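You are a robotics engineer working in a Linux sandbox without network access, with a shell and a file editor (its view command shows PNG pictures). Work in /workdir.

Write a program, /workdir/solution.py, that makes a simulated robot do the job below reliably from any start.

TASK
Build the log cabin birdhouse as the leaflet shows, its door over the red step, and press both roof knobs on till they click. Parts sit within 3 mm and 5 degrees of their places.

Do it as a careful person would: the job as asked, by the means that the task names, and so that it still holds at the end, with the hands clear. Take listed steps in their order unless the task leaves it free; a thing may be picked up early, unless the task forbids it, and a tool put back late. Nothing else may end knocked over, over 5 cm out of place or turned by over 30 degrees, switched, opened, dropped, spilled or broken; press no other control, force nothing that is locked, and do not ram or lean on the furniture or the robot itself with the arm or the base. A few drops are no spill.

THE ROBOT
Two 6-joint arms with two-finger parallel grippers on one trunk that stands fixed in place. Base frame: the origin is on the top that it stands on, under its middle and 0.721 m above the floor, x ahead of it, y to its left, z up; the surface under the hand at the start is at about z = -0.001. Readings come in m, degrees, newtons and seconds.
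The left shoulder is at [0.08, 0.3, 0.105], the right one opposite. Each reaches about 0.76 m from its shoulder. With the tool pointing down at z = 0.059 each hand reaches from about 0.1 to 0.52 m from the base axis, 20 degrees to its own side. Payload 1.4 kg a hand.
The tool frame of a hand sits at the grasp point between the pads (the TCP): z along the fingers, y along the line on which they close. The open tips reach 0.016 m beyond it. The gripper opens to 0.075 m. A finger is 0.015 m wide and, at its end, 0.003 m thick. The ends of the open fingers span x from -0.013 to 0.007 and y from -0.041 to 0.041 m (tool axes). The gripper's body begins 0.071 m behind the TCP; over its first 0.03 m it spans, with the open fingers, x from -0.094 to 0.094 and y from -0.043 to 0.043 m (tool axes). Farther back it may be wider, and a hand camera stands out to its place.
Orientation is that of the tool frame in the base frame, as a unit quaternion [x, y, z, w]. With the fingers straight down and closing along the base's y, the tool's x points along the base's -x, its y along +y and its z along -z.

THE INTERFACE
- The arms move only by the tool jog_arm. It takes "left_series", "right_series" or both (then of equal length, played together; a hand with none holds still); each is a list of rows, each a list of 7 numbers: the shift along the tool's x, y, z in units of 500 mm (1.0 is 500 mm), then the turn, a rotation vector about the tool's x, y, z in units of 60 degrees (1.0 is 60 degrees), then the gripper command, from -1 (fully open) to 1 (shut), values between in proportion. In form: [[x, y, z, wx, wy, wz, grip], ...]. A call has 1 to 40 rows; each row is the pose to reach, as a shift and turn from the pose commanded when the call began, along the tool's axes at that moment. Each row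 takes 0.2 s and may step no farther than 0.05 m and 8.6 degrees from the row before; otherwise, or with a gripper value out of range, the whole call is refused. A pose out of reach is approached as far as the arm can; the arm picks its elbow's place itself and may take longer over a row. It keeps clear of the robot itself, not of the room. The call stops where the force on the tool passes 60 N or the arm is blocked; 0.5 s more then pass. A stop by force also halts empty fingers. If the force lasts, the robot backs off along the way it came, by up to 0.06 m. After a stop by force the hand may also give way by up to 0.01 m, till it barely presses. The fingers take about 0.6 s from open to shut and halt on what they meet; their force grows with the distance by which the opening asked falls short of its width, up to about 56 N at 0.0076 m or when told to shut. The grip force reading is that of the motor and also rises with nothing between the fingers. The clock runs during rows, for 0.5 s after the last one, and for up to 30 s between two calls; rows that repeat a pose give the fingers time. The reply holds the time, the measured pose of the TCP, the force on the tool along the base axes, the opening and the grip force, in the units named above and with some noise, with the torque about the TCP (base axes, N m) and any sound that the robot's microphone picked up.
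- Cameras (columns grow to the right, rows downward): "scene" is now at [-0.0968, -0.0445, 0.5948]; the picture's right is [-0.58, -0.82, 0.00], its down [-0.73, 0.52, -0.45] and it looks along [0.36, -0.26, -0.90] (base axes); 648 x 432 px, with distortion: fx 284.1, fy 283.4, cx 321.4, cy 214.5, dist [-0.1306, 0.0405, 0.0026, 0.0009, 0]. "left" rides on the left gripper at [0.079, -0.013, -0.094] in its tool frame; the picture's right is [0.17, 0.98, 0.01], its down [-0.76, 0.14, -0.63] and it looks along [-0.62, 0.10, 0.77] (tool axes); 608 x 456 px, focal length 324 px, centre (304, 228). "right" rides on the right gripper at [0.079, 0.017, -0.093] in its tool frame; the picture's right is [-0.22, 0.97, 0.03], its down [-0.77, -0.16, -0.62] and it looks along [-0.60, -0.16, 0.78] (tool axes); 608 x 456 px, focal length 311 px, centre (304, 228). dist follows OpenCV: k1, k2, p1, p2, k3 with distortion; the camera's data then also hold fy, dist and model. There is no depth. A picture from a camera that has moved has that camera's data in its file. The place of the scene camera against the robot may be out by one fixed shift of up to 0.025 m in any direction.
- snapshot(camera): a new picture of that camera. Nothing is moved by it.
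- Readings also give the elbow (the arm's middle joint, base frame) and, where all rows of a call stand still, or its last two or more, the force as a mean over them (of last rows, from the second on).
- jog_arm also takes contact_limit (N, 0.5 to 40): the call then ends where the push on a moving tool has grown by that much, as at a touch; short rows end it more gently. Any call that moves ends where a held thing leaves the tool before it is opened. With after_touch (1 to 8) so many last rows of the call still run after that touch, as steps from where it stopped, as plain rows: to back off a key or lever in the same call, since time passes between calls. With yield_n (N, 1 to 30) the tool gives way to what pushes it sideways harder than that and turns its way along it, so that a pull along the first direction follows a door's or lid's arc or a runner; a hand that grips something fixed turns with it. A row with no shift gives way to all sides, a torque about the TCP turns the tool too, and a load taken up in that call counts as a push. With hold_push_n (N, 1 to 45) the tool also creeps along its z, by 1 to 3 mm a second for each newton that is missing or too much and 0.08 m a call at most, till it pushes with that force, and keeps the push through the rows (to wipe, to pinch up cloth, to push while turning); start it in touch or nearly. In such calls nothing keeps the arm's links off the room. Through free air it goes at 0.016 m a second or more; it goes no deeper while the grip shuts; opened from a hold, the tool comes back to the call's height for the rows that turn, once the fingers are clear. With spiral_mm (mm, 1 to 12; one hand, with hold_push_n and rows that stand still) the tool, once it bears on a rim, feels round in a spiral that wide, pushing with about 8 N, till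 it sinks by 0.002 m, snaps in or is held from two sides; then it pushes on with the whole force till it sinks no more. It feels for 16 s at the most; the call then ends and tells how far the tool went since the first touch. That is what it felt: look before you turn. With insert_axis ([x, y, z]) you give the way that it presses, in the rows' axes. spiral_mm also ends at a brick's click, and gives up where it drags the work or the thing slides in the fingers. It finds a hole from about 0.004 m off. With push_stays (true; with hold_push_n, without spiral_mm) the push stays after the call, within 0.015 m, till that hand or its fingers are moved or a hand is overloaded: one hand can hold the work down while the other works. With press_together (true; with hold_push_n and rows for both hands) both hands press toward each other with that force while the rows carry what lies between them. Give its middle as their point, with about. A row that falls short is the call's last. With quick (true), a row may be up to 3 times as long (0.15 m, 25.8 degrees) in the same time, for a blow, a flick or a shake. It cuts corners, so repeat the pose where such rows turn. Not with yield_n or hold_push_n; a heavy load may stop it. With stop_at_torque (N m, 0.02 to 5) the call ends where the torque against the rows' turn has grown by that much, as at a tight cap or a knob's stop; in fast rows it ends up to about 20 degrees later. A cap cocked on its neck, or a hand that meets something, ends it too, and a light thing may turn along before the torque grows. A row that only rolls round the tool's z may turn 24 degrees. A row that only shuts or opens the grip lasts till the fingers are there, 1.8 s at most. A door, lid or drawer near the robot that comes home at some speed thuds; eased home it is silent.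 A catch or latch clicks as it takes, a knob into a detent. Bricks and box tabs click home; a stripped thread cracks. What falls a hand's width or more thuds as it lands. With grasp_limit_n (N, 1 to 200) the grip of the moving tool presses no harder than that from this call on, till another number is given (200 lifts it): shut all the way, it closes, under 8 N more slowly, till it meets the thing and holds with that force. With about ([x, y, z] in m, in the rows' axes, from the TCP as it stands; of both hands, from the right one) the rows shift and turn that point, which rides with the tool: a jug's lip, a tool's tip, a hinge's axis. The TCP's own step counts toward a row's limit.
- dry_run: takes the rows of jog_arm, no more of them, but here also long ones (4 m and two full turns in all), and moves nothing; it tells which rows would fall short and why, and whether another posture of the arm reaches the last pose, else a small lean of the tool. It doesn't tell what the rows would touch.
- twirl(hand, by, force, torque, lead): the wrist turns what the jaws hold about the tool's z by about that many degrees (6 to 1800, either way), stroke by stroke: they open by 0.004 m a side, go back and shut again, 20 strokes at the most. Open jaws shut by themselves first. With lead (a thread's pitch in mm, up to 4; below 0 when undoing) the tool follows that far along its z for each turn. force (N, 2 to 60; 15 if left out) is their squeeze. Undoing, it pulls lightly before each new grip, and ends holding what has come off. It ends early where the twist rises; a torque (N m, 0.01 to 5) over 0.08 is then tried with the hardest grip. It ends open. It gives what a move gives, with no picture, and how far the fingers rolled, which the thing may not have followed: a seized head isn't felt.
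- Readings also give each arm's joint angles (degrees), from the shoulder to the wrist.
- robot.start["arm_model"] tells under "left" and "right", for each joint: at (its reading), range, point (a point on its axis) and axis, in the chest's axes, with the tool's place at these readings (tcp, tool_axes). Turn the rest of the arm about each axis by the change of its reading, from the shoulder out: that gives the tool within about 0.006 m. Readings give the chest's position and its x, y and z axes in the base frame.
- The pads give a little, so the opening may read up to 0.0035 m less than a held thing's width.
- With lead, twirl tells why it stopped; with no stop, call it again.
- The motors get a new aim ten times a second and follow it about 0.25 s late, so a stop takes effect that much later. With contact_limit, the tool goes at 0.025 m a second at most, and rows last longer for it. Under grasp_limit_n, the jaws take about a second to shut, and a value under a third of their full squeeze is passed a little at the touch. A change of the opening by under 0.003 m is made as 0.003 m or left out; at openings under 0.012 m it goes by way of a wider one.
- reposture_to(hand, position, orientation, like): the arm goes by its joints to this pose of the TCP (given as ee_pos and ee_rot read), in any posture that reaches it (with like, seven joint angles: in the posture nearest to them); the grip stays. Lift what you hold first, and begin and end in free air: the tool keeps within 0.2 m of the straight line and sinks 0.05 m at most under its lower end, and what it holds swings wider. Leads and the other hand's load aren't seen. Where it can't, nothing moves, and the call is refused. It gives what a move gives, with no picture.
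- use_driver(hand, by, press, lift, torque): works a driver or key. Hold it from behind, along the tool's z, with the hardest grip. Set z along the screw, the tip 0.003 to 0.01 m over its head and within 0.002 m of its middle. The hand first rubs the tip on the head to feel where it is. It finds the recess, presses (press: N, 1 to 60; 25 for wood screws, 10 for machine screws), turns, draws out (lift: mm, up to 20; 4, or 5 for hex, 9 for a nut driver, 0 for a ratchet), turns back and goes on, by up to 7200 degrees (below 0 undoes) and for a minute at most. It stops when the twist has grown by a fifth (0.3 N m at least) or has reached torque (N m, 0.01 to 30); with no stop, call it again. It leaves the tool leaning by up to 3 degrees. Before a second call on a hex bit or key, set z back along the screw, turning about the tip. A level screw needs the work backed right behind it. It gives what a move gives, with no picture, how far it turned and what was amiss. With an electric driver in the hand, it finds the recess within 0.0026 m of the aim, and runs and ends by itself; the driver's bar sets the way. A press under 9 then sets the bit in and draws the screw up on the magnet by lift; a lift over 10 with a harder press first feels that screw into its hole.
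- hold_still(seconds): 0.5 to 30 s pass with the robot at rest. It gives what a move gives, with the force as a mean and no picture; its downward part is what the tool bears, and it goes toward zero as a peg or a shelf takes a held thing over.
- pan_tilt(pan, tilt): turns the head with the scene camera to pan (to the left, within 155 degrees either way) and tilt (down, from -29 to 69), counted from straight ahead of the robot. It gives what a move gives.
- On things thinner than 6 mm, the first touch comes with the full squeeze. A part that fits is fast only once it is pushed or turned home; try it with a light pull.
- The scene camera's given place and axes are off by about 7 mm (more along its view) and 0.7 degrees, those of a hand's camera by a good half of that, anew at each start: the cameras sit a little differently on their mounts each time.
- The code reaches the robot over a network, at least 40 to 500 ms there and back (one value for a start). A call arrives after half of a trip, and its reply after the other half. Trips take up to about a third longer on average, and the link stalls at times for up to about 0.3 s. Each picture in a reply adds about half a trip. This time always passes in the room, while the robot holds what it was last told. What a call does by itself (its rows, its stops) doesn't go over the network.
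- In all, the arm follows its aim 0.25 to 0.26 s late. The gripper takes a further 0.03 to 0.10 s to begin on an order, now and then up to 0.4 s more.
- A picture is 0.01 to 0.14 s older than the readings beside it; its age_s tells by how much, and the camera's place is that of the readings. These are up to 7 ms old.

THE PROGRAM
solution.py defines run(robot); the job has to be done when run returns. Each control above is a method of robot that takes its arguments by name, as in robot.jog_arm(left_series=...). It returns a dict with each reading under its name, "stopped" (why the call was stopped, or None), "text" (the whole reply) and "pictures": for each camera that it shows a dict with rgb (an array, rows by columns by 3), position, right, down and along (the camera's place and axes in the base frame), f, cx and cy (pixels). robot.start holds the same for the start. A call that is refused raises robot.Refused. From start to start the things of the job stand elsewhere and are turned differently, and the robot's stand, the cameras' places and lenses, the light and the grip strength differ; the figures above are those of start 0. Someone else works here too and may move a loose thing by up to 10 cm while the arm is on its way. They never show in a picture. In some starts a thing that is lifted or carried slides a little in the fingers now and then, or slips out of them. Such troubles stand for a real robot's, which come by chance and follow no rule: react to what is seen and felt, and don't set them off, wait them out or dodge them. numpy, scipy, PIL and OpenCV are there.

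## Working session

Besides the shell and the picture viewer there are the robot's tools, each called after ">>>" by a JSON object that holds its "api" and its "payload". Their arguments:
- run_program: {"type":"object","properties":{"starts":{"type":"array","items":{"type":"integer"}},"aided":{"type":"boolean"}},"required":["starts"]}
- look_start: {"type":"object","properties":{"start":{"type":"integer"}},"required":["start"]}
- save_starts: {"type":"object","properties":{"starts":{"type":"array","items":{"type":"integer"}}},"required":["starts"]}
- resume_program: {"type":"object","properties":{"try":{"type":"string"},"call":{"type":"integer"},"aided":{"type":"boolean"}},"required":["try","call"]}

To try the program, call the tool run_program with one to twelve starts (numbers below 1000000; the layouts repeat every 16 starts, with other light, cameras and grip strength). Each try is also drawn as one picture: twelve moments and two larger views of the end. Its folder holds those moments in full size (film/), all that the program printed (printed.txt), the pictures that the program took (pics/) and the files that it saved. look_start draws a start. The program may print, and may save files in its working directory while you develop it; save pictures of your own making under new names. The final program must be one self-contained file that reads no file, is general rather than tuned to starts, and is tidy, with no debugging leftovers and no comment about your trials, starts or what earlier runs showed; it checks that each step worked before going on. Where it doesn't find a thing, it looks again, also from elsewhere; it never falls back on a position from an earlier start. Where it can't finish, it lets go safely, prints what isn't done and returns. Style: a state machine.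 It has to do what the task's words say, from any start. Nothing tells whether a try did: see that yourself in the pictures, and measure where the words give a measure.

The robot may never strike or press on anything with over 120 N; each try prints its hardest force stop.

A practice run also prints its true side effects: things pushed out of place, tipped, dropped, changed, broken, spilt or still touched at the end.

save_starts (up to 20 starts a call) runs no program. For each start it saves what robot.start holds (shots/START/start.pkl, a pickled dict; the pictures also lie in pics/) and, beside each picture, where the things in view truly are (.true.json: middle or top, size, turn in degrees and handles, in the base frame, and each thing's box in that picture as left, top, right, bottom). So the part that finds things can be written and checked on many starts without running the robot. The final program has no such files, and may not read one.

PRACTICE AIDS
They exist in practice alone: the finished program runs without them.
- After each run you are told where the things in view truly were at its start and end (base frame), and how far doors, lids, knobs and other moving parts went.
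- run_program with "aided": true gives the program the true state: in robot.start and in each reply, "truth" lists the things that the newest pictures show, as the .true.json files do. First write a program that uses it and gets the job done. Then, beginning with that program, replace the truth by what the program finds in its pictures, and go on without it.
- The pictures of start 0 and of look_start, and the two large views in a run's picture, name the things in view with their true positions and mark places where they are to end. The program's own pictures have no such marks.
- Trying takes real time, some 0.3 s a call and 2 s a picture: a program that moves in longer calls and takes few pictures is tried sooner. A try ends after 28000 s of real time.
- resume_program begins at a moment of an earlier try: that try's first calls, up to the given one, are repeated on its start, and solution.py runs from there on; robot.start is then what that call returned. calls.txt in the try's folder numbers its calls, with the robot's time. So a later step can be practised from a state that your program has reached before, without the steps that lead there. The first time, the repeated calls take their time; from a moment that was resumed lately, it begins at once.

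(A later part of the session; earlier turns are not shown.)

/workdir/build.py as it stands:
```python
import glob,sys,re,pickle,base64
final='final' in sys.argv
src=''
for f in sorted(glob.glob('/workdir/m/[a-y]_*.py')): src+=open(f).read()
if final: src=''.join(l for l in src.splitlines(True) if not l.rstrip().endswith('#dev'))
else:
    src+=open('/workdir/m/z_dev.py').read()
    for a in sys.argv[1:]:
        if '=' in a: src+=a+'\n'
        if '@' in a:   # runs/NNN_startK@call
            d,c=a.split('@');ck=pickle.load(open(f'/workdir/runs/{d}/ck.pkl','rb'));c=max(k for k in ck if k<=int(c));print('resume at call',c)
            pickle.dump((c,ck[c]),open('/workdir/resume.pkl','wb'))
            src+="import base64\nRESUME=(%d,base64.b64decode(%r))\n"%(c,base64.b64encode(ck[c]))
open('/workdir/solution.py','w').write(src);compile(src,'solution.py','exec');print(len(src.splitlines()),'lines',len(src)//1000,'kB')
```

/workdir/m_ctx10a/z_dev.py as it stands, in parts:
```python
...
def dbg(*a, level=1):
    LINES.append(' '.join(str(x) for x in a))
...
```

```bash
cd /workdir; python - <<'E'
import glob,re,numpy as np
np.set_printoptions(precision=1,suppress=True,linewidth=200)
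R=[]
for d in sorted(glob.glob('runs/02[58]_*')):
    for l in open(d+'/dbg.txt'):
        if l.startswith('   late'):
            a=re.findall(r'\[(.*?)\]',l); R.append((d[-3:],np.array(a[0].split(),float),np.array(a[1].split(),float)))
print(len(R))
for r in sorted(R,key=lambda r:-abs(r[1]).max())[:12]: print(*r)
E
sed -n 700,735p runs/028_start127/dbg.txt | cut -c1-160 | grep -v " fit "; grep -n "JOINT_HIGH\|JOINT_LOW" m/a_math.py; sed -n '400,408p' runs/028_start127/calls.txt | cut -c1-250
```

```text
137
127 [-0.6  0.4 -1.3  4.1 -0.3 -0.5] [52.  47.6 33.  80.  90.   4. ]
109 [-0.  -1.6  3.7 -1.4  0.1 -0.1] [40.6 57.3 33.4 59.8 95.  50.5]
101 [ 0.   1.  -3.3  1.   0.1  0.1] [ 55.6  59.4  31.6  73.4 106.   50.4]
127 [-0.1 -0.  -0.7  3.3  0.2  0. ] [48.6 41.9 42.9 81.  89.4  3.6]
109 [-0.   1.7 -3.2  1.7 -0.  -0.3] [-64.2  54.3  39.3  76.5  83.8 -52.8]
111 [-0.1  0.5  0.2  3.2  0.1 -0. ] [49.6 46.5 32.  80.  89.2  1.6]
111 [ 0.6  0.6 -1.3  3.1  0.1  0.7] [56.9 42.3 42.8 80.8 89.4  0.9]
115 [ 0.1  1.3 -2.9  2.1 -0.3  0. ] [46.7 58.1 32.7 75.9 98.  40.7]
125 [ 0.1 -0.8  2.9 -2.  -0.2 -0.1] [-66.1  52.6  38.4  83.   90.1 -54.6]
110 [ 0.  -0.2  2.8 -1.9  0.  -0. ] [-30.   60.5  29.9  78.6  76.6 -44. ]
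122 [ 0.2  0.3 -0.2  0.1  0.2 -2.8] [  60.9   35.6   73.6   50.7  100.9 -114. ]
125 [-0.3  1.8 -2.8  2.   0.  -0.3] [49.3 45.5 36.4 81.1 87.4 -1.5]
   PLACED [ 0.4  0.1 -0.1  0.4  0.4  0.4] vs nominal [ 1.2 -0.2 -0.1 -0.5 -0.3 -0.1]
   WALL [[0.3, 0.6], [0.8, 0.6], [0.3, 1.1]]
   TRUTH {'long log 5': [-0.2, 0.8, 0.5], 'long log 6': [1.0, 0.7, 0.5], 'short log 5': [-0.1, 1.7, 0.5]}
== choose short log 6 t=508 call 401
== search short log 6 t=508 call 401
   hint [384.5  69.   15.7]
   late [-0.6  0.4 -1.3  4.1 -0.3 -0.5] [52.  47.6 33.  80.  90.   4. ]
   SHORT [-0.4  1.2 -2.5  4.3 -0.2 -0.1]
!! SETBACK the arm fell short
== recover short log 6 t=516 call 405
== choose short log 6 t=518 call 407
== search short log 6 t=518 call 407
   hint [373.5  21.3  14.9]
   late [-0.1 -0.  -0.7  3.3  0.2  0. ] [48.6 41.9 42.9 81.  89.4  3.6]
     sightings long log [(55, 405, 65)]
     sightings short log [(65, 392, 66)]
   FOUND short log@392,66 0.65 z 6.2 lean 0
== choose short log 6 t=521 call 411
   plan right short log@392,66 1.02 180 [1.4 0.  9.6] 4 Plan tool 3 att 0 False
== approach short log 6 t=521 call 411
     rivals [('short log', 81, 73), ('long log', 73, 43)]
   moved [ 2.2  2.1 -0.9]
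== grasp short log 6 t=530 call 415
     settle [ 0.6 -0.4  0.4] [ 0.3 -0.7  0.2  0.   0.1  0. ]
     settle [-1.2  0.1  0.2] [ 0.1  0.8  0.4 -0.3 -0.2 -0.3]
     settle [ 0.1 -2.3 -2.5] [-0.   0.8 -0.1 -0.2  0.  -0.1]
     settle [ 0.1  0.9 -1.7] [ 0.1  0.4 -0.  -0.4 -0.2 -0.1]
   at pick [-0.1 -0.9  1.7 -0.2 -0.1 -0.2]
   width 0.019
== carry short log 6 t=540 call 424
   SAID right hand would fall short: row 14 (row 14: joint 6 at its end (1 is at the shoulder); short by 0.014 m and 214.0 degrees; another posture of the arm r
93:JOINT_LOW = np.array([-148, -88, 2, -88, 2, -118.0])
94:JOINT_HIGH = np.array([173, 118, 175, 88, 178, 118.0])
400 507.7 s jog_arm
401 507.8 s snapshot
402 509.9 s jog_arm
403 510.1 s dry_run
404 514.1 s jog_arm
405 515.5 s jog_arm
406 516.4 s reposture_to
407 518.0 s jog_arm
408 518.2 s dry_run
```

```bash
cd /workdir; python build.py final; grep -n "dbg\|dev_\|#dev\|truth\|TRUTH\|open(" solution.py; awk 'length>130' solution.py | wc -l; python -m pyflakes solution.py 2>&1 | head; n=$(grep -n "^# -.* arms" solution.py | cut -d: -f1); echo $n; sed -n 1,420p solution.py
```

```text
2468 lines 119 kB
0
python3.13: No module named pyflakes
939
"""Builds the log cabin birdhouse.

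The parts are found by fitting their edges to the pictures.  One Kalman filter holds the poses
of all parts together with the errors of the arms and cameras, so every look also calibrates
the robot.  A state machine (class Builder) fetches, seats and checks one part after another.

Poses are 4 x 4 matrices in metres; the world frame is the base frame with z = 0 on the table.
Angles are in degrees, except in twists (x, y, z and a rotation vector in radians).
"""
import itertools

import cv2
import numpy as np
from scipy.spatial import ConvexHull
from scipy.spatial.transform import Rotation

MM = 0.001
X, Y, Z = 0, 1, 2


# ------------------------------------------------------------------------------------ poses

def frame(rotation=np.eye(3), position=(0, 0, 0)):
    pose = np.eye(4)
    pose[:3, :3], pose[:3, 3] = rotation, position
    return pose


def shift(x=0.0, y=0.0, z=0.0):
    return frame(position=(x, y, z))


def turn(axis, degrees):
    pose = np.eye(4)
    i, j, angle = (axis + 1) % 3, (axis + 2) % 3, np.radians(degrees)
    pose[i, i] = pose[j, j] = np.cos(angle)
    pose[j, i] = np.sin(angle)
    pose[i, j] = -pose[j, i]
    return pose


def inverse(pose):
    return frame(pose[:3, :3].T, -pose[:3, 3] @ pose[:3, :3])


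def transform(pose, points):
    return points @ pose[:3, :3].T + pose[:3, 3]


def from_twist(twist):
    return frame(cv2.Rodrigues(np.array(twist[3:], float))[0], twist[:3])


def to_twist(pose):
    return np.r_[pose[:3, 3], Rotation.from_matrix(pose[:3, :3]).as_rotvec()]


def adjoint(pose):
    """The matrix that turns a twist in the frame of a pose into one in its parent's frame."""
    rotation = pose[:3, :3]
    return np.block([[rotation, np.cross(pose[:3, 3], rotation.T).T], [np.zeros((3, 3)), rotation]])


def spread(millimetres, degrees):
    """Six standard deviations of a twist; each argument is one number or three."""
    return np.r_[np.ones(3) * millimetres * MM, np.ones(3) * np.radians(degrees)]


def heading(pose):
    return np.degrees(np.arctan2(pose[1, 0], pose[0, 0]))


def flattened(pose):
    """The level pose on the table that has the place and heading of a pose."""
    return shift(*pose[:2, 3]) @ turn(Z, heading(pose))


def lean(pose):
    """Angle between the z axis of a pose and that of its parent frame."""
    return np.degrees(np.arccos(np.clip(pose[2, 2], -1, 1)))


def norm(vectors):
    return np.linalg.norm(vectors, axis=-1)


def unit(vectors):
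    return vectors / norm(vectors)[..., None]


# ------------------------------------------------------------------------------- kinematics

JOINT_LOW = np.array([-148, -88, 2, -88, 2, -118.0])
JOINT_HIGH = np.array([173, 118, 175, 88, 178, 118.0])
SHOULDER = {"left": np.array([0.06, 0.3, 0.105]), "right": np.array([0.06, -0.3, 0.105])}
MIRROR = {"left": -1, "right": 1}
WRIST_TO_TCP = np.array([0.044, 0, 0.1663])
TOOL_DOWN = turn(Y, 180)


def link_frames(side, q):
    """Frames at the shoulder, the elbow, the two wrist joints and the TCP."""
    m = MIRROR[side]
    shoulder = shift(*SHOULDER[side]) @ turn(Z, m * q[0]) @ shift(0.02) @ turn(Y, q[1])
    elbow = shoulder @ shift(z=0.264) @ turn(Y, q[2])
    wrist = elbow @ shift(-0.06, 0, 0.245) @ turn(Y, q[3])
    hand = wrist @ shift(z=0.074) @ turn(X, m * (q[4] - 90)) @ turn(Z, m * q[5])
    return shoulder, elbow, wrist, hand, hand @ shift(*WRIST_TO_TCP)


def forward(side, q):
    return link_frames(side, q)[-1]


def solve_joints(side, pose):
    """Elbow-up joint angles for a tool pose, or None if it is too far away."""
    m = MIRROR[side]
    hand = transform(pose, -WRIST_TO_TCP) - SHOULDER[side]
    azimuth = np.degrees(np.arctan2(hand[1], hand[0]))
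    r = (turn(Z, -azimuth) @ pose)[:3, :3]
    pitch = np.arctan2(r[0, 2], r[2, 2]) % (2 * np.pi)
    sideways, roll = np.degrees([np.arcsin(np.clip(-r[1, 2], -1, 1)), np.arctan2(r[1, 0], r[1, 1])])
    out = np.hypot(hand[0], hand[1]) - 0.02 - 0.074 * np.sin(pitch)
    up = hand[2] - 0.074 * np.cos(pitch)
    upper, fore = 0.264, np.hypot(0.245, 0.06)
    cosine = (out ** 2 + up ** 2 - upper ** 2 - fore ** 2) / (2 * upper * fore)
    if abs(cosine) > 1:
        return None
    bend = np.arccos(cosine)
    shoulder = np.arctan2(out, up) - np.arctan2(fore * np.sin(bend), upper + fore * cosine)
    elbow = bend + np.arctan2(0.06, 0.245)
    return np.array([m * azimuth, *np.degrees([shoulder, elbow, pitch - shoulder - elbow]),
                     90 + m * sideways, m * roll])


def gravity_torques(side, q):
    """Rough torques (N m) of the arm's own weight about its three pitch joints."""
    shoulder, elbow, wrist, hand, tool = (f[:3, 3] for f in link_frames(side, q))
    outward = turn(Z, MIRROR[side] * q[0])[:3, 0]
    masses = [(1.5, (shoulder + elbow) / 2), (1.0, (elbow + wrist) / 2), (1.2, (wrist + hand + tool) / 3)]
    return np.array([sum(9.81 * mass * (centre - pivot) @ outward for mass, centre in masses[i:])
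                     for i, pivot in enumerate((shoulder, elbow, wrist))])


# ----------------------------------------------------------------------------------- shapes

RING = 24
GOLDEN_ANGLE = np.pi * (3 - np.sqrt(5))


def circle(radius, count=RING):
    angles = (np.arange(count) + 0.5) * 2 * np.pi / count
    return radius * np.c_[np.cos(angles), np.sin(angles)]


def placed(section, axis, level):
    """The corners of a flat figure, set at that level along an axis."""
    return np.insert(np.array(section, float), axis, level, axis=1)


def closed(corners):
    return np.vstack([corners, corners[:1]])


class Shape:
    """Edges and convex solids of a rigid thing: given in millimetres, kept in metres."""

    def __init__(self):
        self.points, self.directions = np.zeros((0, 3)), np.zeros((0, 3))
        self.rings, self.ring_axes = np.zeros((0, RING, 3)), np.zeros((0, 3))
        self.skin, self.normals = np.zeros((0, 3)), np.zeros((0, 3))
        self.hulls, self.planes = [], []
        self.clouds = {}

    def edge(self, corners, step=3.0):
        corners = np.array(corners, float)
        legs = np.diff(corners, axis=0)
        ends = np.cumsum(norm(legs))
        count = max(1, round(ends[-1] / step))
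        way = (np.arange(count) + 0.5) * ends[-1] / count
        leg = np.searchsorted(ends, way)
        along = legs[leg] / norm(legs[leg])[:, None]
        self.points = np.vstack([self.points, (corners[leg + 1] - along * (ends[leg] - way)[:, None]) * MM])
        self.directions = np.vstack([self.directions, along])

    def solid(self, corners):
        hull = ConvexHull(np.array(corners, float) * MM)
        planes = hull.equations[np.unique(hull.equations.round(5), axis=0, return_index=True)[1]]
        self.hulls.append(hull)
        self.planes.append(planes + [0, 0, 0, 0.25 * MM])

    def block(self, low, high):
        self.solid(list(itertools.product(*zip(low, high))))

    def prism(self, section, axis, low, high, step=3.0):
        """A solid with sharp edges."""
        faces = placed(section, axis, low), placed(section, axis, high)
        self.solid(np.vstack(faces))
        for pair in zip(*faces):
            self.edge(pair, step)
        for face in faces:
            for pair in zip(face, closed(face)[1:]):
                self.edge(pair, step)

    def rod(self, section, axis, low, high, step=3.5):
        """A round solid, whose outline depends on the point of view."""
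        self.solid(np.vstack([placed(section, axis, low), placed(section, axis, high)]))
        count = max(1, round((high - low) / step))
        levels = low + (np.arange(count) + 0.5) * (high - low) / count
        self.rings = np.vstack([self.rings, [placed(section, axis, level) * MM for level in levels]])
        self.ring_axes = np.vstack([self.ring_axes, np.tile(np.eye(3)[axis], (count, 1))])

    def dome(self, radius, low, high, count=180):
        """The upper half of a ball on the z axis, cut off flat."""
        heights, angles = np.linspace(0, high - low, count) / radius, np.arange(count) * GOLDEN_ANGLE
        normals = np.c_[np.sqrt(1 - heights ** 2)[:, None] * np.c_[np.cos(angles), np.sin(angles)], heights]
        self.skin = np.vstack([self.skin, (radius * normals + [0, 0, low]) * MM])
        self.normals = np.vstack([self.normals, normals])
        self.solid(np.vstack([placed(circle(np.sqrt(radius ** 2 - (z - low) ** 2), 16), Z, z)
                              for z in np.linspace(low, high, 4)]))

    def include(self, other, pose):
        for name in ("points", "rings", "skin"):
            setattr(self, name, np.vstack([getattr(self, name), transform(pose, getattr(other, name))]))
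        for name in ("directions", "ring_axes", "normals"):
            setattr(self, name, np.vstack([getattr(self, name), getattr(other, name) @ pose[:3, :3].T]))
        for hull in other.hulls:
            self.solid(transform(pose, hull.points) / MM)

    def edges(self, eye):
        """Points and directions of the edges and outlines as seen from the eye."""
        rays, axes = self.rings - eye, self.ring_axes[:, None]
        rays -= axes * (rays * axes).sum(2, keepdims=True)
        middle = rays.mean(1, keepdims=True)
        angles = np.arctan2((rays * np.cross(axes, middle)).sum(2), (rays * middle).sum(2))
        rows = np.flatnonzero(np.ptp(angles, axis=1) < 2.5)
        outlines = [self.rings[rows, pick(angles[rows], axis=1)] for pick in (np.argmin, np.argmax)]
        tangents = np.cross(self.normals, unit(self.skin - eye))
        grazed = norm(tangents) > 0.995
        return (np.vstack([self.points, *outlines, self.skin[grazed]]),
                np.vstack([self.directions, self.ring_axes[rows], self.ring_axes[rows], tangents[grazed]]))

    def hides(self, points, eye):
        hidden = np.zeros(len(points), bool)
        for planes in self.planes:
            at_point, at_eye = points @ planes[:, :3].T + planes[:, 3], planes[:, :3] @ eye + planes[:, 3]
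            open_ = np.flatnonzero(~((at_point > 0) & (at_eye > 0)).any(1) & ~hidden)
            at_point = at_point[open_]
            crossing = at_point / (at_point - at_eye + 1e-12)
            hidden[open_] = np.where(at_point > 0, crossing, 0).max(1) < np.where(at_eye > 0, crossing, 1).min(1)
        return hidden

    def cloud(self, spacing):
        """Points all over the surface, about so far apart."""
        if spacing not in self.clouds:
            points = []
            for hull in self.hulls:
                for a, b, c in hull.points[hull.simplices]:
                    n, m = (int(norm(v) / spacing * 1.5) + 2 for v in (b - a, c - a))
                    u, v = np.meshgrid(np.linspace(0, 1, n), np.linspace(0, 1, m))
                    inside = u + v <= 1 + 1e-9
                    points += [a + np.outer(u[inside], b - a) + np.outer(v[inside], c - a),
                               np.linspace(b, c, max(n, m))]
            points = np.vstack(points)
            self.clouds[spacing] = points[np.unique((points / spacing).round(), axis=0, return_index=True)[1]]
        return self.clouds[spacing]


LOG_RADIUS, LOG_SIDE, LOG_TOP = 10.7, 9.85, 9.7
NOTCH_LEVEL, NOTCH_HALF = 4.9, 10.5
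GABLE_FACES = (-9.9, 9.9)
PEG_RADIUS, PEG_TIP_RADIUS, PEG_SHOULDER, PEG_TOP = 3.1, 1.8, 93, 96


def rectangle(left, right, low, high):
    return [(left, low), (right, low), (right, high), (left, high)]


def log_shape(half_length, notch, bottom=-LOG_TOP):
    """Origin in the middle, x along the log; the notches face up and down."""
    shape = Shape()
    full = np.clip(circle(LOG_RADIUS), [-LOG_SIDE, bottom], [LOG_SIDE, LOG_TOP])
    thin = np.clip(full, [-LOG_SIDE, -NOTCH_LEVEL], [LOG_SIDE, NOTCH_LEVEL])
    width = np.sqrt(LOG_RADIUS ** 2 - NOTCH_LEVEL ** 2)
    cuts = [-half_length, -notch - NOTCH_HALF, -notch + NOTCH_HALF, notch - NOTCH_HALF, notch + NOTCH_HALF, half_length]
    for i in range(5):
        shape.rod(thin if i % 2 else full, X, cuts[i], cuts[i + 1])
    for x in (-half_length, half_length):
        shape.edge(closed(placed(full, X, x)), 2)
    for up in (1, -1) if bottom < -NOTCH_LEVEL else (1,):
        arch = np.vstack([(width, NOTCH_LEVEL), full[full[:, 1] > NOTCH_LEVEL], (-width, NOTCH_LEVEL)]) * [1, up]
        for x in cuts[1:5]:
            shape.edge(placed(arch, X, x), 2)
            shape.edge(placed(arch[[0, -1]], X, x), 2)
        for start, y in itertools.product((1, 3), (-width, width)):
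            shape.edge([(cuts[start], y, up * NOTCH_LEVEL), (cuts[start + 1], y, up * NOTCH_LEVEL)], 3.5)
    return shape


def floor_shape():
    """Origin on the table under the middle of the plate, which bears two half logs; the red step lies toward -y."""
    shape = Shape()
    plate, step = rectangle(-94.6, 94.6, -79.6, 79.6), rectangle(-39.6, 39.6, -111.5, -79.6)
    shape.prism(plate, Z, 2.8, 15.2, 4.5)
    shape.prism(step, Z, 2.8, 10.8, 4.5)
    for x in (-58, 58):
        shape.include(log_shape(71.8, 45, bottom=-0.3), shift(x * MM, 0, 15.5 * MM) @ turn(Z, 90))
    return shape


def gable_shape(end=84.9, eaves=13.7, top=63):
    """Origin in the middle of the underside, x along the gable."""
    shape = Shape()
    wall = [(end, eaves), (9, top), (-9, top), (-end, eaves)]
    feet = [(-end, -68.5), (-47.5, 47.5), (68.5, end)]
    shape.solid(np.vstack([placed(wall + [(-end, NOTCH_LEVEL), (end, NOTCH_LEVEL)], Y, y) for y in GABLE_FACES]))
    for left, right in feet:
        shape.block((left, GABLE_FACES[0], 0), (right, GABLE_FACES[1], NOTCH_LEVEL + 1))
    underside = [corner for a, b in feet for corner in ((a, NOTCH_LEVEL), (a, 0), (b, 0), (b, NOTCH_LEVEL))][1:-1]
    faces = [placed(wall + underside, Y, y) for y in GABLE_FACES]
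    for pair in zip(*faces):
        shape.edge(pair, 2.5)
    for face in faces:
        for pair in zip(face, closed(face)[1:]):
            shape.edge(pair, 3.5)
    shape.rod(circle(PEG_RADIUS), Z, top, PEG_SHOULDER, 2)
    shape.rod(circle((PEG_RADIUS + PEG_TIP_RADIUS) / 2), Z, PEG_SHOULDER, PEG_TOP, 3)
    return shape


def door_shape(radius=14, height=31):
    """The rim of the door on both faces of a gable."""
    shape = Shape()
    for y in GABLE_FACES:
        shape.edge(closed(placed(circle(radius) + [0, height], Y, y)), 3)
    return shape


def roof_shape(ridge=9.1, hole=4.15):
    """Origin in the middle of the ridge's top, x along the ridge."""
    shape = Shape()
    shape.prism(rectangle(-ridge, ridge, -22, 0), X, -74, 74, 2.5)
    slope = np.array([(ridge, -14.9), (99, -72.6), (97.4, -79), (ridge, -21.2)])
    for side in (-1, 1):
        shape.prism(slope * [side, 1], X, -74.5, 74.5, 6)
        shape.edge(closed(placed(circle(hole) + [side * 45, 0], Z, 0)), 1.2)
    return shape


def knob_shape(radius=8.95, waist=11.9, top=20):
    """Origin in the middle of the underside, where the hole is."""
    shape = Shape()
    shape.rod(circle(radius), Z, 0, waist, 1.5)
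    shape.dome(radius, waist, top)
    shape.edge(closed(placed(circle(radius), Z, 0)), 1.6)
    shape.edge(closed(placed(circle(np.sqrt(radius ** 2 - (top - waist) ** 2)), Z, top)), 2)
    return shape


FINGER_SECTIONS = [(15.8, -5.2, 5.1, 2.5), (9.6, -12, 7.1, 2.5), (-13.4, -28.4, 7, 6.5), (-43.4, -47.8, 10.3, 15.7)]


def finger_shape(sections=FINGER_SECTIONS):
    """One finger in the tool's axes, with its pad on y = 0; sections are z, x from, x to, thickness."""
    shape = Shape()
    rims = [np.array([(back, 0, z), (front, 0, z), (front, thick, z), (back, 0.6 * thick, z)])
            for z, back, front, thick in sections]
    shape.edge(rims[0][:3], 2)
    for near, far in zip(rims, rims[1:]):
        shape.solid(np.vstack([near, far]))
        for pair in zip(near[:3], far[:3]):
            shape.edge(pair, 2)
    shape.solid([(x, y, z) for z, back in ((-43, -48), (-60, -90), (-71, -90))
                 for x in (back, 10) for y in (0, 17 if z > -50 else 26)])
    return shape


def hand_shape(opening, finger):
    """Both fingers at that opening (m) and the gripper's body."""
    shape = Shape()
    for side in (-1, 1):
        shape.include(finger, shift(y=side * opening / 2) @ np.diag([1, side, 1, 1]))
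    shape.block((-90, -45, -85), (6, 45, -66))
    shape.block((-78, -34, -200), (-10, 34, -85))
    return shape


def peg_shape():
    """The end of a gable's peg that stands out of the ridge, in the gable's frame."""
    shape = Shape()
    shape.rod(circle(PEG_RADIUS), Z, 85, PEG_SHOULDER, 0.8)
    shape.rod(circle((PEG_RADIUS + PEG_TIP_RADIUS) / 2), Z, PEG_SHOULDER, PEG_TOP, 1.5)
    shape.edge(closed(placed(circle(PEG_TIP_RADIUS), Z, PEG_TOP)), 1.5)
    return shape


def leaflet_shape():
    """Origin under the middle of the lower edge, which runs along y; the sheet leans toward -x."""
    shape = Shape()
    corners = np.array([(0, 210, 2), (0, -210, 2), (-150, -210, 267), (-150, 210, 267)])
    shape.solid(np.vstack([corners, corners - [3, 0, 1]]))
    shape.edge(closed(corners), 8)
    return shape


def camera_shape(place):
    """A hand camera at its place (m) and its bracket, in the tool's axes."""
    shape = Shape()
    shape.block(place / MM - 17, place / MM + 17)
    shape.block((-10, -20, -125), (65, 20, -95))
    return shape


FINGER = finger_shape()
WIDE_FINGER = finger_shape([(z + 2 * (z > 10), back - 2, front + 2, thick + 3)
                            for z, back, front, thick in FINGER_SECTIONS])


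# ----------------------------------------------------------------------------------- vision
```

```bash
cd /workdir; sed -n 420,938p solution.py
```

```text
CONTRAST = np.array([[1 / 3, 1.5, 0], [1 / 3, -1.5, 1], [1 / 3, 0, -1]], np.float32)
BINS = 12
PAINTS = {
    "red": lambda r, g, b: r - g > 0.95,
    "blue": lambda r, g, b: b - r > 0.15,
    "white": lambda r, g, b: (np.abs(r - b - 0.08) < 0.46) & (np.abs(r - g) < 0.28) & (g > 4.5),
    "wood": lambda r, g, b: (r - b > 0.2) & (r - g < 1.05),
    "ruddy": lambda r, g, b: (r - g > 0.33) & (r - g < 1.1),
}


def camera_pose(data):
    u, _, vt = np.linalg.svd(np.array([data["right"], data["down"], data["along"]]).T)
    return frame(u @ vt, data["position"])


def sample(image, pixels):
    pixels = pixels.astype(np.float32)
    return cv2.remap(image, pixels[..., 0], pixels[..., 1], cv2.INTER_LINEAR, borderMode=cv2.BORDER_REPLICATE)


class Picture:
    """A picture without distortion, with the means to measure edges in it."""

    def __init__(self, data):
        self.rgb, self.focal = data["rgb"], data["f"]
        self.centre, self.up = np.array([data["cx"], data["cy"]]) - 0.5, camera_pose(data)[2, :3]
        self.blind = np.zeros(self.rgb.shape[:2], bool)
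        if np.any(data.get("dist", 0)):
            self.straighten(data)
        self.blind = np.pad(self.blind[4:-4, 4:-4], 4, constant_values=True)
        self.size = np.array(self.blind.shape[::-1])
        self.smooth = cv2.GaussianBlur(self.rgb.astype(np.float32), (0, 0), 0.7)
        self.tones = np.log(self.smooth + 25) @ CONTRAST
        self.maps = {}

    def straighten(self, data):
        lens = np.array([[self.focal, 0, self.centre[0]], [0, data["fy"], self.centre[1]], [0, 0, 1]])
        size = (1.4 * np.array(self.rgb.shape[1::-1])).astype(int)
        self.focal, self.centre = 1.25 * self.focal, size / 2
        plain = np.array([[self.focal, 0, self.centre[0]], [0, self.focal, self.centre[1]], [0, 0, 1]])
        maps = cv2.initUndistortRectifyMap(lens, np.array(data["dist"], float), None, plain,
                                           tuple(size), cv2.CV_32FC1)
        self.blind = cv2.remap(np.ones(self.rgb.shape[:2], np.uint8), *maps, cv2.INTER_NEAREST) == 0
        self.rgb = cv2.remap(self.rgb, *maps, cv2.INTER_CUBIC, borderMode=cv2.BORDER_REPLICATE)

    def cover(self, corners):
        """Marks the picture of a convex solid (corners in the camera's frame) as showing nothing."""
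        pixels = self.project(corners[corners[:, 2] > 0.02])
        if len(pixels) > 2:
            hull = cv2.convexHull(pixels.round().astype(np.int32))
            self.blind = cv2.fillConvexPoly(self.blind.astype(np.uint8), hull, 1) > 0

    def cover_edges(self, pixels):
        """Marks a narrow band along edges as showing nothing."""
        marks = np.zeros(self.blind.shape, np.uint8)
        marks.put(self.cells(pixels), 1)
        self.blind = self.blind | (cv2.dilate(marks, np.ones((5, 5))) > 0)

    def cells(self, pixels):
        """Flat indices of pixels; those outside fall on the picture's blind border."""
        column, row = (np.clip(pixels[..., i] + 0.5, 0, self.size[i] - 1).astype(np.int32) for i in (0, 1))
        return row * self.size[0] + column

    def contains(self, pixels):
        return ~self.blind.take(self.cells(pixels))

    def painted(self, pixels, paint):
        """For each pixel: 1 if it has that sort of colour, 0 if not, 0.4 if it shows nothing."""
        if paint not in self.maps:
            self.maps[paint] = PAINTS[paint](*np.moveaxis(np.log(self.smooth + 10), 2, 0))
        cells = self.cells(pixels)
        return np.where(self.blind.take(cells), 0.4, self.maps[paint].take(cells))

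    def project(self, points):
        return points[..., :2] * (self.focal / np.maximum(points[..., 2:], 1e-3)) + self.centre

    def level_axes(self, pose):
        """Those two axes of a pose in the camera's frame that lie most nearly level."""
        return np.delete([X, Y, Z], np.abs(self.up @ pose[:3, :3]).argmax())

    def edges_across(self, pixels, normals, reach):
        """Offsets (px) and strengths of the four clearest edges along each normal."""
        steps = np.arange(-reach - 2, reach + 2.1, 0.5)
        line = pixels[:, None] + steps[:, None] * normals[:, None]
        along = (normals[:, ::-1] * [1, -1])[:, None]
        profile = sum(sample(self.smooth, line + k * along) for k in (-1.5, 0, 1.5)) / 3
        slope = (profile[:, 3:] - profile[:, :-3]) / (profile.mean(1, keepdims=True) + 25)
        strength = norm(slope @ CONTRAST) / 1.5
        before, peak, after = strength[:, :-2], strength[:, 1:-1], strength[:, 2:]
        offsets = steps[2:-3] + 0.25 + 0.25 * (before - after) / np.minimum(before - 2 * peak + after, -1e-9)
        peak = np.where((peak > before) & (peak >= after), peak, 0)
        best = np.argsort(-peak, 1)[:, :4]
        return np.take_along_axis(offsets, best, 1).clip(-99, 99), np.take_along_axis(peak, best, 1)

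    def edge_score(self, pixels, normals, slack):
        """For each pixel: how clear an edge with that normal lies within slack pixels (0 to 1)."""
        if slack not in self.maps:
            self.maps[slack] = self.edge_maps(slack)
        direction = np.round(np.arctan2(normals[..., 1], normals[..., 0]) / np.pi * BINS).astype(int) % BINS
        cells = self.cells(pixels)
        return np.where(self.blind.take(cells), 0.3, self.maps[slack].take(direction * self.blind.size + cells))

    def edge_maps(self, slack):
        channels = cv2.GaussianBlur(self.tones, (0, 0), 0.5)
        gx, gy = (cv2.Sobel(channels, cv2.CV_32F, *order) / 8 for order in ((1, 0), (0, 1)))
        a, b = (gx * gx - gy * gy).sum(2), 2 * (gx * gy).sum(2)
        direction, power = np.arctan2(b, a) / 2, np.hypot(a, b)
        clarity = power / (power + 0.02 ** 2 + (1.2 * cv2.blur(np.sqrt(power), (9, 9))) ** 2)
        maps = []
        for k in range(BINS):
            layer = clarity * np.square(np.square(np.square(np.cos(direction - np.float32(k * np.pi / BINS)))))
            maps.append(cv2.blur(cv2.dilate(layer, np.ones((2 * slack + 1,) * 2)), (slack + 1 | 1,) * 2))
        return np.array(maps)


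class Outline:
    """The edge points of a shape that a camera can see; poses are relative to the camera."""

    def __init__(self, picture, shape, pose, screens=(), whole=False):
        self.picture = picture
        points, directions = shape.edges(inverse(pose)[:3, 3])
        seen = transform(pose, points)
        keep = np.flatnonzero(~shape.hides(points, inverse(pose)[:3, 3]))
        total = len(keep)
        keep = keep[(seen[keep, 2] > 0.02) & (whole or picture.contains(picture.project(seen[keep])))]
        for screen, screen_pose in screens:
            back = inverse(screen_pose)
            keep = keep[~screen.hides(transform(back, seen[keep]), back[:3, 3])]
        self.share, pixels = len(keep) / max(total, 1), picture.project(seen[keep])
        along = picture.project(seen[keep] + 1e-4 * directions[keep] @ pose[:3, :3].T) - pixels
        broadside = norm(along) * seen[keep, 2] / picture.focal > 0.25e-4
        self.points, self.pixels, along = points[keep[broadside]], pixels[broadside], along[broadside]
        self.normals = along[:, ::-1] * [-1, 1] / norm(along)[:, None]

    def __len__(self):
        return len(self.points)

    def jacobian(self, pose):
        """How far each point moves along its normal (px) for a twist of the pose."""
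        seen = transform(pose, self.points)
        pull = np.c_[self.normals, -(self.normals * seen[:, :2]).sum(1) / seen[:, 2]]
        pull = pull * self.picture.focal / seen[:, 2:] @ pose[:3, :3]
        return np.c_[pull, np.cross(self.points, pull)]


class Fit:
    """Moves a shape from a first pose onto the edges in a picture, held by a prior.

    Leaves the pose, the information matrix and gradient of the picture alone, and three marks from
    0 to 1: score for all edges, match for the worst side in view, merit for the worst side of all.
    """

    STAGES = ((9, 4.0), (6, 2.2), (4, 1.3), (3, 0.8))
    FEWEST_POINTS = 12

    def __init__(self, picture, shape, pose, prior_pose, covariance, screens=(), reach=9):
        self.pose, self.count = pose, 0
        self.score = self.match = self.merit = 0.0
        prior, back = np.linalg.inv(covariance), inverse(prior_pose)
        for stage_reach, blur in self.STAGES:
            if stage_reach > max(reach, 4):
                continue
            self.outline = outline = Outline(picture, shape, self.pose, screens)
            if len(outline) < self.FEWEST_POINTS:
                return
            offsets, strengths = picture.edges_across(outline.pixels, outline.normals, stage_reach)
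            clarity = strengths ** 2 / (strengths ** 2 + 0.03 ** 2)
            for _ in range(5):
                moved = picture.project(transform(self.pose, outline.points)) - outline.pixels
                errors = offsets - (moved * outline.normals).sum(1, keepdims=True)
                shares = clarity * np.exp(-errors ** 2 / (2 * blur ** 2))
                total = shares.sum(1)
                self.errors, self.weights = (shares * errors).sum(1) / (total + 1e-9), total / (total + 0.15)
                jacobian = outline.jacobian(self.pose)
                weighted = jacobian.T * self.weights / (2 * blur) ** 2
                self.information, gradient = weighted @ jacobian, weighted @ self.errors
                step = np.linalg.solve(self.information + prior, gradient - prior @ to_twist(back @ self.pose))
                self.pose, self.gradient = self.pose @ from_twist(step), gradient - self.information @ step
        self.score, self.count = self.weights.mean(), len(outline)
        axes = picture.level_axes(self.pose)
        bearing = jacobian[:, axes] ** 2 / (norm(jacobian[:, axes])[:, None] ** 2 + 1e-9)
        beyond = (2 * outline.points > shape.points.min(0) + shape.points.max(0))[:, axes]
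        sides = np.hstack([bearing * beyond, bearing * ~beyond])
        found, wanted = shares.max(1) @ sides, sides.sum(0)
        self.merit = (found / (wanted + 2)).min()
        self.match = ((found + 2) / (wanted + 3)).min()

    def is_clear(self, mark=1.22):
        return self.score + self.match > mark

    def is_likely(self, least):
        """Whether it has that merit, or is clear as far as the picture reaches."""
        return self.merit > least or (self.is_clear(1.36) and self.count > 80)


def locate(picture, shape, pose, covariance, screens=()):
    """The best fit of a shape among the poses that the covariance allows."""
    outline = Outline(picture, shape, pose, screens)
    starts, reach = [pose], 4
    if len(outline) >= Fit.FEWEST_POINTS:
        few = slice(None, None, 1 + len(outline) // 160)
        points, pixels, normals = outline.points[few], outline.pixels[few], outline.normals[few]
        root = np.linalg.cholesky(covariance)
        moves = np.array([picture.project(transform(pose @ from_twist(0.01 * column), points)) - pixels
                          for column in root.T]).reshape(6, -1) / 0.01
        modes, sizes, _ = np.linalg.svd(moves / np.sqrt(len(points)), full_matrices=False)
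        reach = 4 * sizes[0]
        if sizes[0] > 1.5:
            pitch = 2
            while np.prod(2 * (2.8 * sizes // pitch) + 1) > 20000:
                pitch += 1
            axes = [np.arange(-n, n + 1) * pitch / size for n, size in zip(2.8 * sizes // pitch, sizes)]
            grid = np.stack(np.meshgrid(*axes), -1).reshape(-1, 6)
            grid = grid[norm(grid) < 3.6]
            tried = (grid @ modes.T @ moves).astype(np.float32).reshape(len(grid), -1, 2) + pixels
            scores = picture.edge_score(tried, normals, pitch // 2).mean(1) - 0.003 * norm(grid) ** 2
            starts, reach = [], 2 * pitch + 2
            while len(starts) < 2 + pitch and scores.max() > 0:
                best = grid[scores.argmax()]
                starts.append(pose @ from_twist(root @ modes @ best))
                scores[norm((grid - best) * sizes) < 1.8 * pitch] = 0
    fits = [Fit(picture, shape, start, pose, covariance, screens, reach) for start in starts or [pose]]
    prior = np.linalg.inv(covariance)

    def worth(fit):
        away = to_twist(inverse(pose) @ fit.pose)
        return (2 * fit.score + fit.match) / 3 - 0.004 * away @ prior @ away

    return max(fits, key=worth)


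# -------------------------------------------------------------------------------------- map

class Belief:
    """A Kalman filter over the errors of all poses, kept in one block for each key."""

    def __init__(self):
        self.mean, self.covariance, self.blocks = np.zeros(0), np.zeros((0, 0)), {}

    def __getitem__(self, key):
        return self.mean[self.blocks[key]]

    def reset(self, key, sigmas):
        if key not in self.blocks:
            self.blocks[key] = slice(len(self.mean), len(self.mean) + len(sigmas))
            self.mean, self.covariance = (np.pad(a, (0, len(sigmas))) for a in (self.mean, self.covariance))
        self.fade(key, sigmas, 0)

    def fade(self, key, sigmas, keep):
        """Keeps only that share of what is known about a block."""
        block = self.blocks[key]
        self.mean[block] *= keep
        self.covariance[block] *= keep
        self.covariance[:, block] *= keep
        self.loosen(key, sigmas * np.sqrt(1 - keep ** 2))

    def loosen(self, key, sigmas):
        block = self.blocks[key]
        self.covariance[block, block] += np.diag(sigmas ** 2)

    def loosen_together(self, effects):
        """Allows for unknown causes; effects tells for each key what one sigma of each does to it."""
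        index = np.r_[tuple(self.blocks[key] for key in effects)]
        root = np.vstack(list(effects.values()))
        self.covariance[np.ix_(index, index)] += root @ root.T

    def linearise(self, body, viewer):
        """The body's pose in the viewer's frame, the errors it depends on, and its Jacobian."""
        def relative():
            return inverse(viewer.pose()) @ body.pose()

        keys = set(body.keys()) ^ set(viewer.keys())
        index = np.sort(np.r_[tuple(self.blocks[key] for key in keys)])
        pose, columns = relative(), []
        for i in index:
            self.mean[i] += 1e-6
            change = inverse(pose) @ relative()
            self.mean[i] -= 1e-6
            columns.append([*change[:3, 3], change[2, 1], change[0, 2], change[1, 0]])
        return pose, index, np.array(columns).T / 1e-6

    def predict(self, body, viewer):
        pose, index, jacobian = self.linearise(body, viewer)
        return pose, jacobian @ self.covariance[np.ix_(index, index)] @ jacobian.T

    def fuse(self, body, viewer, fit, noise):
        start = self.mean.copy()
        for _ in range(2):
            pose, index, jacobian = self.linearise(body, viewer)
            residual = to_twist(inverse(fit.pose) @ pose) + jacobian @ (start - self.mean)[index]
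            cross = self.covariance[:, index] @ jacobian.T
            gain = cross @ np.linalg.inv(np.eye(6) + fit.information @ (jacobian @ cross[index] + noise))
            self.mean = start + gain @ (fit.gradient - fit.information @ residual)
        self.covariance -= gain @ fit.information @ cross.T
        self.covariance = (self.covariance + self.covariance.T) / 2


class World:
    """The root of all frames."""

    def pose(self):
        return np.eye(4)

    def keys(self):
        return []


WORLD = World()


class Body:
    """A frame that is fixed to a parent, up to an error that the belief estimates."""

    def __init__(self, belief, parent, nominal, sigmas):
        self.belief = belief
        self.attach(parent, nominal, sigmas)

    def attach(self, parent, nominal, sigmas):
        self.parent, self.nominal = parent, nominal
        self.belief.reset(self, sigmas)

    def loosen(self, sigmas, pivot=np.eye(4)):
        """Allows for a move along and about the axes of a pivot in the body's frame."""
        self.belief.loosen_together({self: adjoint(pivot) * sigmas})

    def local(self):
        return self.nominal @ from_twist(self.belief[self])

    def pose(self):
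        return self.parent.pose() @ self.local()

    def keys(self):
        return [self] + self.parent.keys()

    def position(self):
        return self.pose()[:3, 3]


class Thing(Body):
    """A body that can be seen."""

    def __init__(self, belief, kind, pose, sigmas):
        super().__init__(belief, WORLD, pose, sigmas)
        self.kind, self.door_marks, self.failures, self.fallen = kind, [], [], False

    def cloud(self, spacing):
        return transform(self.pose(), self.kind.shape.cloud(spacing))


class View:
    """One picture from a camera, through which things are measured."""

    SLACK = np.diag(spread(0.7, 0.4) ** 2)

    def __init__(self, data, camera, things, hand=None):
        self.picture, self.camera, self.things, self.hand = Picture(data), camera, things, hand
        self.belief = camera.belief

    def relative(self, thing):
        return inverse(self.camera.pose()) @ thing.pose()

    def distance(self, thing):
        return norm(self.relative(thing)[:3, 3])

    def screens(self, skip):
        """Shapes and poses of what may stand between the camera and the things to be skipped."""
        back, middle = inverse(self.camera.pose()), skip[0].position()
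        screens = [(thing.kind.shape, back @ thing.pose()) for thing in self.things
                   if thing not in skip and norm(thing.position() - middle) < 0.3]
        return screens + self.hand_screen()

    def hand_screen(self):
        return [(self.hand, inverse(self.camera.local()))] if self.hand else []

    def cover_hand(self):
        for shape, pose in self.hand_screen():
            for hull in shape.hulls:
                self.picture.cover(transform(pose, hull.points))

    def outline(self, thing):
        """What should be in sight of a thing."""
        return Outline(self.picture, thing.kind.shape, self.relative(thing), self.screens([thing]))

    def find(self, thing, shape=None, screens=None):
        """The fit of a thing; None if the picture doesn't show it where it should be."""
        pose, covariance = self.belief.predict(thing, self.camera)
        screens = self.screens([thing]) if screens is None else screens
        fit = locate(self.picture, shape or thing.kind.shape, pose, 1.5 * covariance + self.SLACK, screens)
        return fit if fit.score > 0.6 and (fit.match > 0.33 or fit.score + fit.match > 1.08) else None

    def measure(self, thing, shape=None, screens=None, floor=spread(0.12, 0.12), stretch=0.003):
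        """Finds a thing and updates the belief."""
        fit = self.find(thing, shape, screens)
        if fit:
            self.accept(thing, fit, floor, stretch)
        return fit

    def accept(self, thing, fit, floor=spread(0.12, 0.12), stretch=0.003):
        """Takes a fit in, allowing for an error (floor) and for one along the line of sight (stretch)."""
        pose, covariance = self.belief.predict(thing, self.camera)
        change = to_twist(inverse(pose) @ fit.pose)
        ray = np.r_[inverse(fit.pose)[:3, 3] * stretch, 0, 0, 0]
        noise = np.diag(floor ** 2) + np.outer(ray, ray)
        scatter = np.linalg.inv(fit.information + np.linalg.inv(self.SLACK))
        if change @ np.linalg.solve(covariance + noise + scatter, change) > 25:
            thing.loosen(np.abs(change) * [1, 1, thing.parent is not WORLD, 1, 1, 1])
        self.belief.fuse(thing, self.camera, fit, noise)


POLE = np.linspace([0, 0, 0], [-0.16, 0, 0.56], 15)


def pole_distance(points):
    """How near the points come to the axis of the pole that carries the head."""
    return norm(np.cross(points, POLE[-1])).min() / norm(POLE[-1])


class Relief:
    """The heights of everything on the table, for planning moves."""

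    CELL = 0.002
    CORNER = np.array([-0.6, -1.05])
    CELLS = np.array([700, 1000])

    def __init__(self, clouds, ground):
        points = np.vstack(clouds)
        self.heights = np.full(self.CELLS, ground, np.float32)
        np.maximum.at(self.heights, self.cells(points), points[:, 2])
        self.widened = {}

    def cells(self, points):
        cell = np.clip(((points[..., :2] - self.CORNER) / self.CELL).astype(int), 0, self.CELLS - 1)
        return cell[..., 0], cell[..., 1]

    def under(self, points):
        return self.heights[self.cells(points)]

    def gap(self, points, margin):
        """The least height of the points over what lies within the margin of them."""
        if margin not in self.widened:
            size = 2 * round(margin / self.CELL) + 1
            self.widened[margin] = cv2.dilate(self.heights, cv2.getStructuringElement(cv2.MORPH_ELLIPSE, (size, size)))
        return (points[..., 2] - self.widened[margin][self.cells(points)]).min(initial=1)


# --------------------------------------------------------------------------- the parts' list

class Kind:
    """A sort of thing; lengths are given in mm.

    paint, painted: its sort of colour and points that show it; period: turn after which it looks
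    the same; rest: height of its origin when it lies on a flat top; width: where it is gripped;
    tips: level of the fingertips on it; offsets: where along it; standoff: height from which the
    hand looks at it; travel: way down from first touch to its seat; proud: how much of that way may
    be left for pressing; seats: points that locate it; rolls: how it may lie after a fall.
    """

    def __init__(self, name, count, shape, paint, painted, period=180, rest=0,
                 width=0, tips=0, offsets=(0,), standoff=45, travel=5, proud=0, seats=((0, 0, 0),), rolls=(0,)):
        self.name, self.count, self.shape, self.paint, self.period = name, count, shape, paint, period
        self.painted, self.offsets, self.seats = (np.array(values) * MM for values in (painted, offsets, seats))
        self.rest, self.width, self.tips = np.array([rest, width, tips]) * MM
        self.standoff, self.travel, self.proud = np.array([standoff, travel, proud]) * MM
        self.plain = paint in ("wood", "ruddy") or not period
        self.height = self.rest + shape.points[:, 2].max()
        self.middle, self.rolls = (shape.points.min(0) + shape.points.max(0)) / 2, rolls

    def attitude(self, roll):
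        """The pose in which it lies on a flat top at the origin, rolled by so much about its x axis."""
        lowest = transform(turn(X, roll), self.shape.points)[:, 2].min()
        return shift(0, -transform(turn(X, roll), self.middle)[1], -lowest) @ turn(X, roll) if roll else shift(z=self.rest)


def log_kind(name, half, notch):
    return Kind(name, 6, log_shape(half, notch), "wood", [(x, 0, 6) for x in np.linspace(6 - half, half - 6, 10)],
                rest=9.7, width=19.7, tips=-6.5, offsets=notch * np.array([0, 0.2, 0.4, 0.6, -0.25, -0.5]),
                seats=[(-notch, 0, 0), (notch, 0, 0)], rolls=(0, 45, 90))


FLOOR = Kind("floor", 1, floor_shape(), "red", [(x, -103, 11) for x in (-28, -10, 10, 28)], 360)
LONG_LOG, SHORT_LOG = LOGS = log_kind("long log", 84.8, 58), log_kind("short log", 71.8, 45)
GABLE = Kind("gable", 2, gable_shape(), "ruddy", [(x, 0, 67 - 0.65 * abs(x)) for x in (-75, -55, -35, -18, 18, 35, 55, 75)],
             width=20, tips=40, offsets=(12, 22), standoff=75, seats=[(-58, 0, 0), (58, 0, 0)], rolls=(0, 30, 60, 90))
ROOF = Kind("roof", 1, roof_shape(), "blue", [(x, y, -9 - 0.64 * abs(y)) for x in (-58, 58) for y in (-80, -45, 45, 80)],
            rest=79, width=18.2, tips=-12.5, offsets=(28, 14), travel=33, seats=[(-45, 0, 11), (45, 0, 11)])
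KNOB = Kind("knob", 2, knob_shape(), "white", [(0, 0, 11), (0, 0, 15), (3, 0, 14), (-3, 0, 14), (0, 3, 14), (0, -3, 14)], 0,
            width=18.2, tips=3.5, travel=11, proud=4.5, seats=[(0, 0, 11)], rolls=(0, 90))
LEAFLET = Kind("leaflet", 1, leaflet_shape(), "white",
               [(-5, y, 10) for y in range(-195, 200, 65)] + [(-x, y, 1.65 * x) for x in (45, 90) for y in (-203, 203)], 360)
PARTS = (FLOOR, ROOF, GABLE, *LOGS, KNOB)
TALL = (ROOF, GABLE)
PEG, DOOR = peg_shape(), door_shape()


class Slot:
    """A place in the house: its pose in the floor's frame and the slots that carry it."""

    def __init__(self, name, kind, x, y, z, yaw, supports, door=False):
        self.name, self.kind, self.supports, self.door = name, kind, supports, door
        self.nominal = shift(x * MM, y * MM, z * MM) @ turn(Z, yaw)
        self.part = None


def leaflet_steps():
    """The slots in the leaflet's order; the step lies toward -y."""
    slots, below = [], [None, None]
    for course in range(3):
        z = 25.5 + 20 * course
        longs = [Slot(f"long log {2 * course + i + 1}", LONG_LOG, 0, y, z, 0, below) for i, y in enumerate((-45, 45))]
        below = [Slot(f"short log {2 * course + i + 1}", SHORT_LOG, x, 0, z + 10, 90, longs) for i, x in enumerate((-58, 58))]
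        slots += longs + below
    gables = [Slot("door gable", GABLE, 0, -45, 75.5, 0, below, door=True), Slot("plain gable", GABLE, 0, 45, 75.5, 0, below)]
    roof = Slot("roof", ROOF, 0, 0, 160.5, 90, gables)
    knobs = [Slot(f"knob {i + 1}", KNOB, 0, y, 160.5, 0, [gables[i]]) for i, y in enumerate((-45, 45))]
    return slots + gables + [roof] + knobs
```

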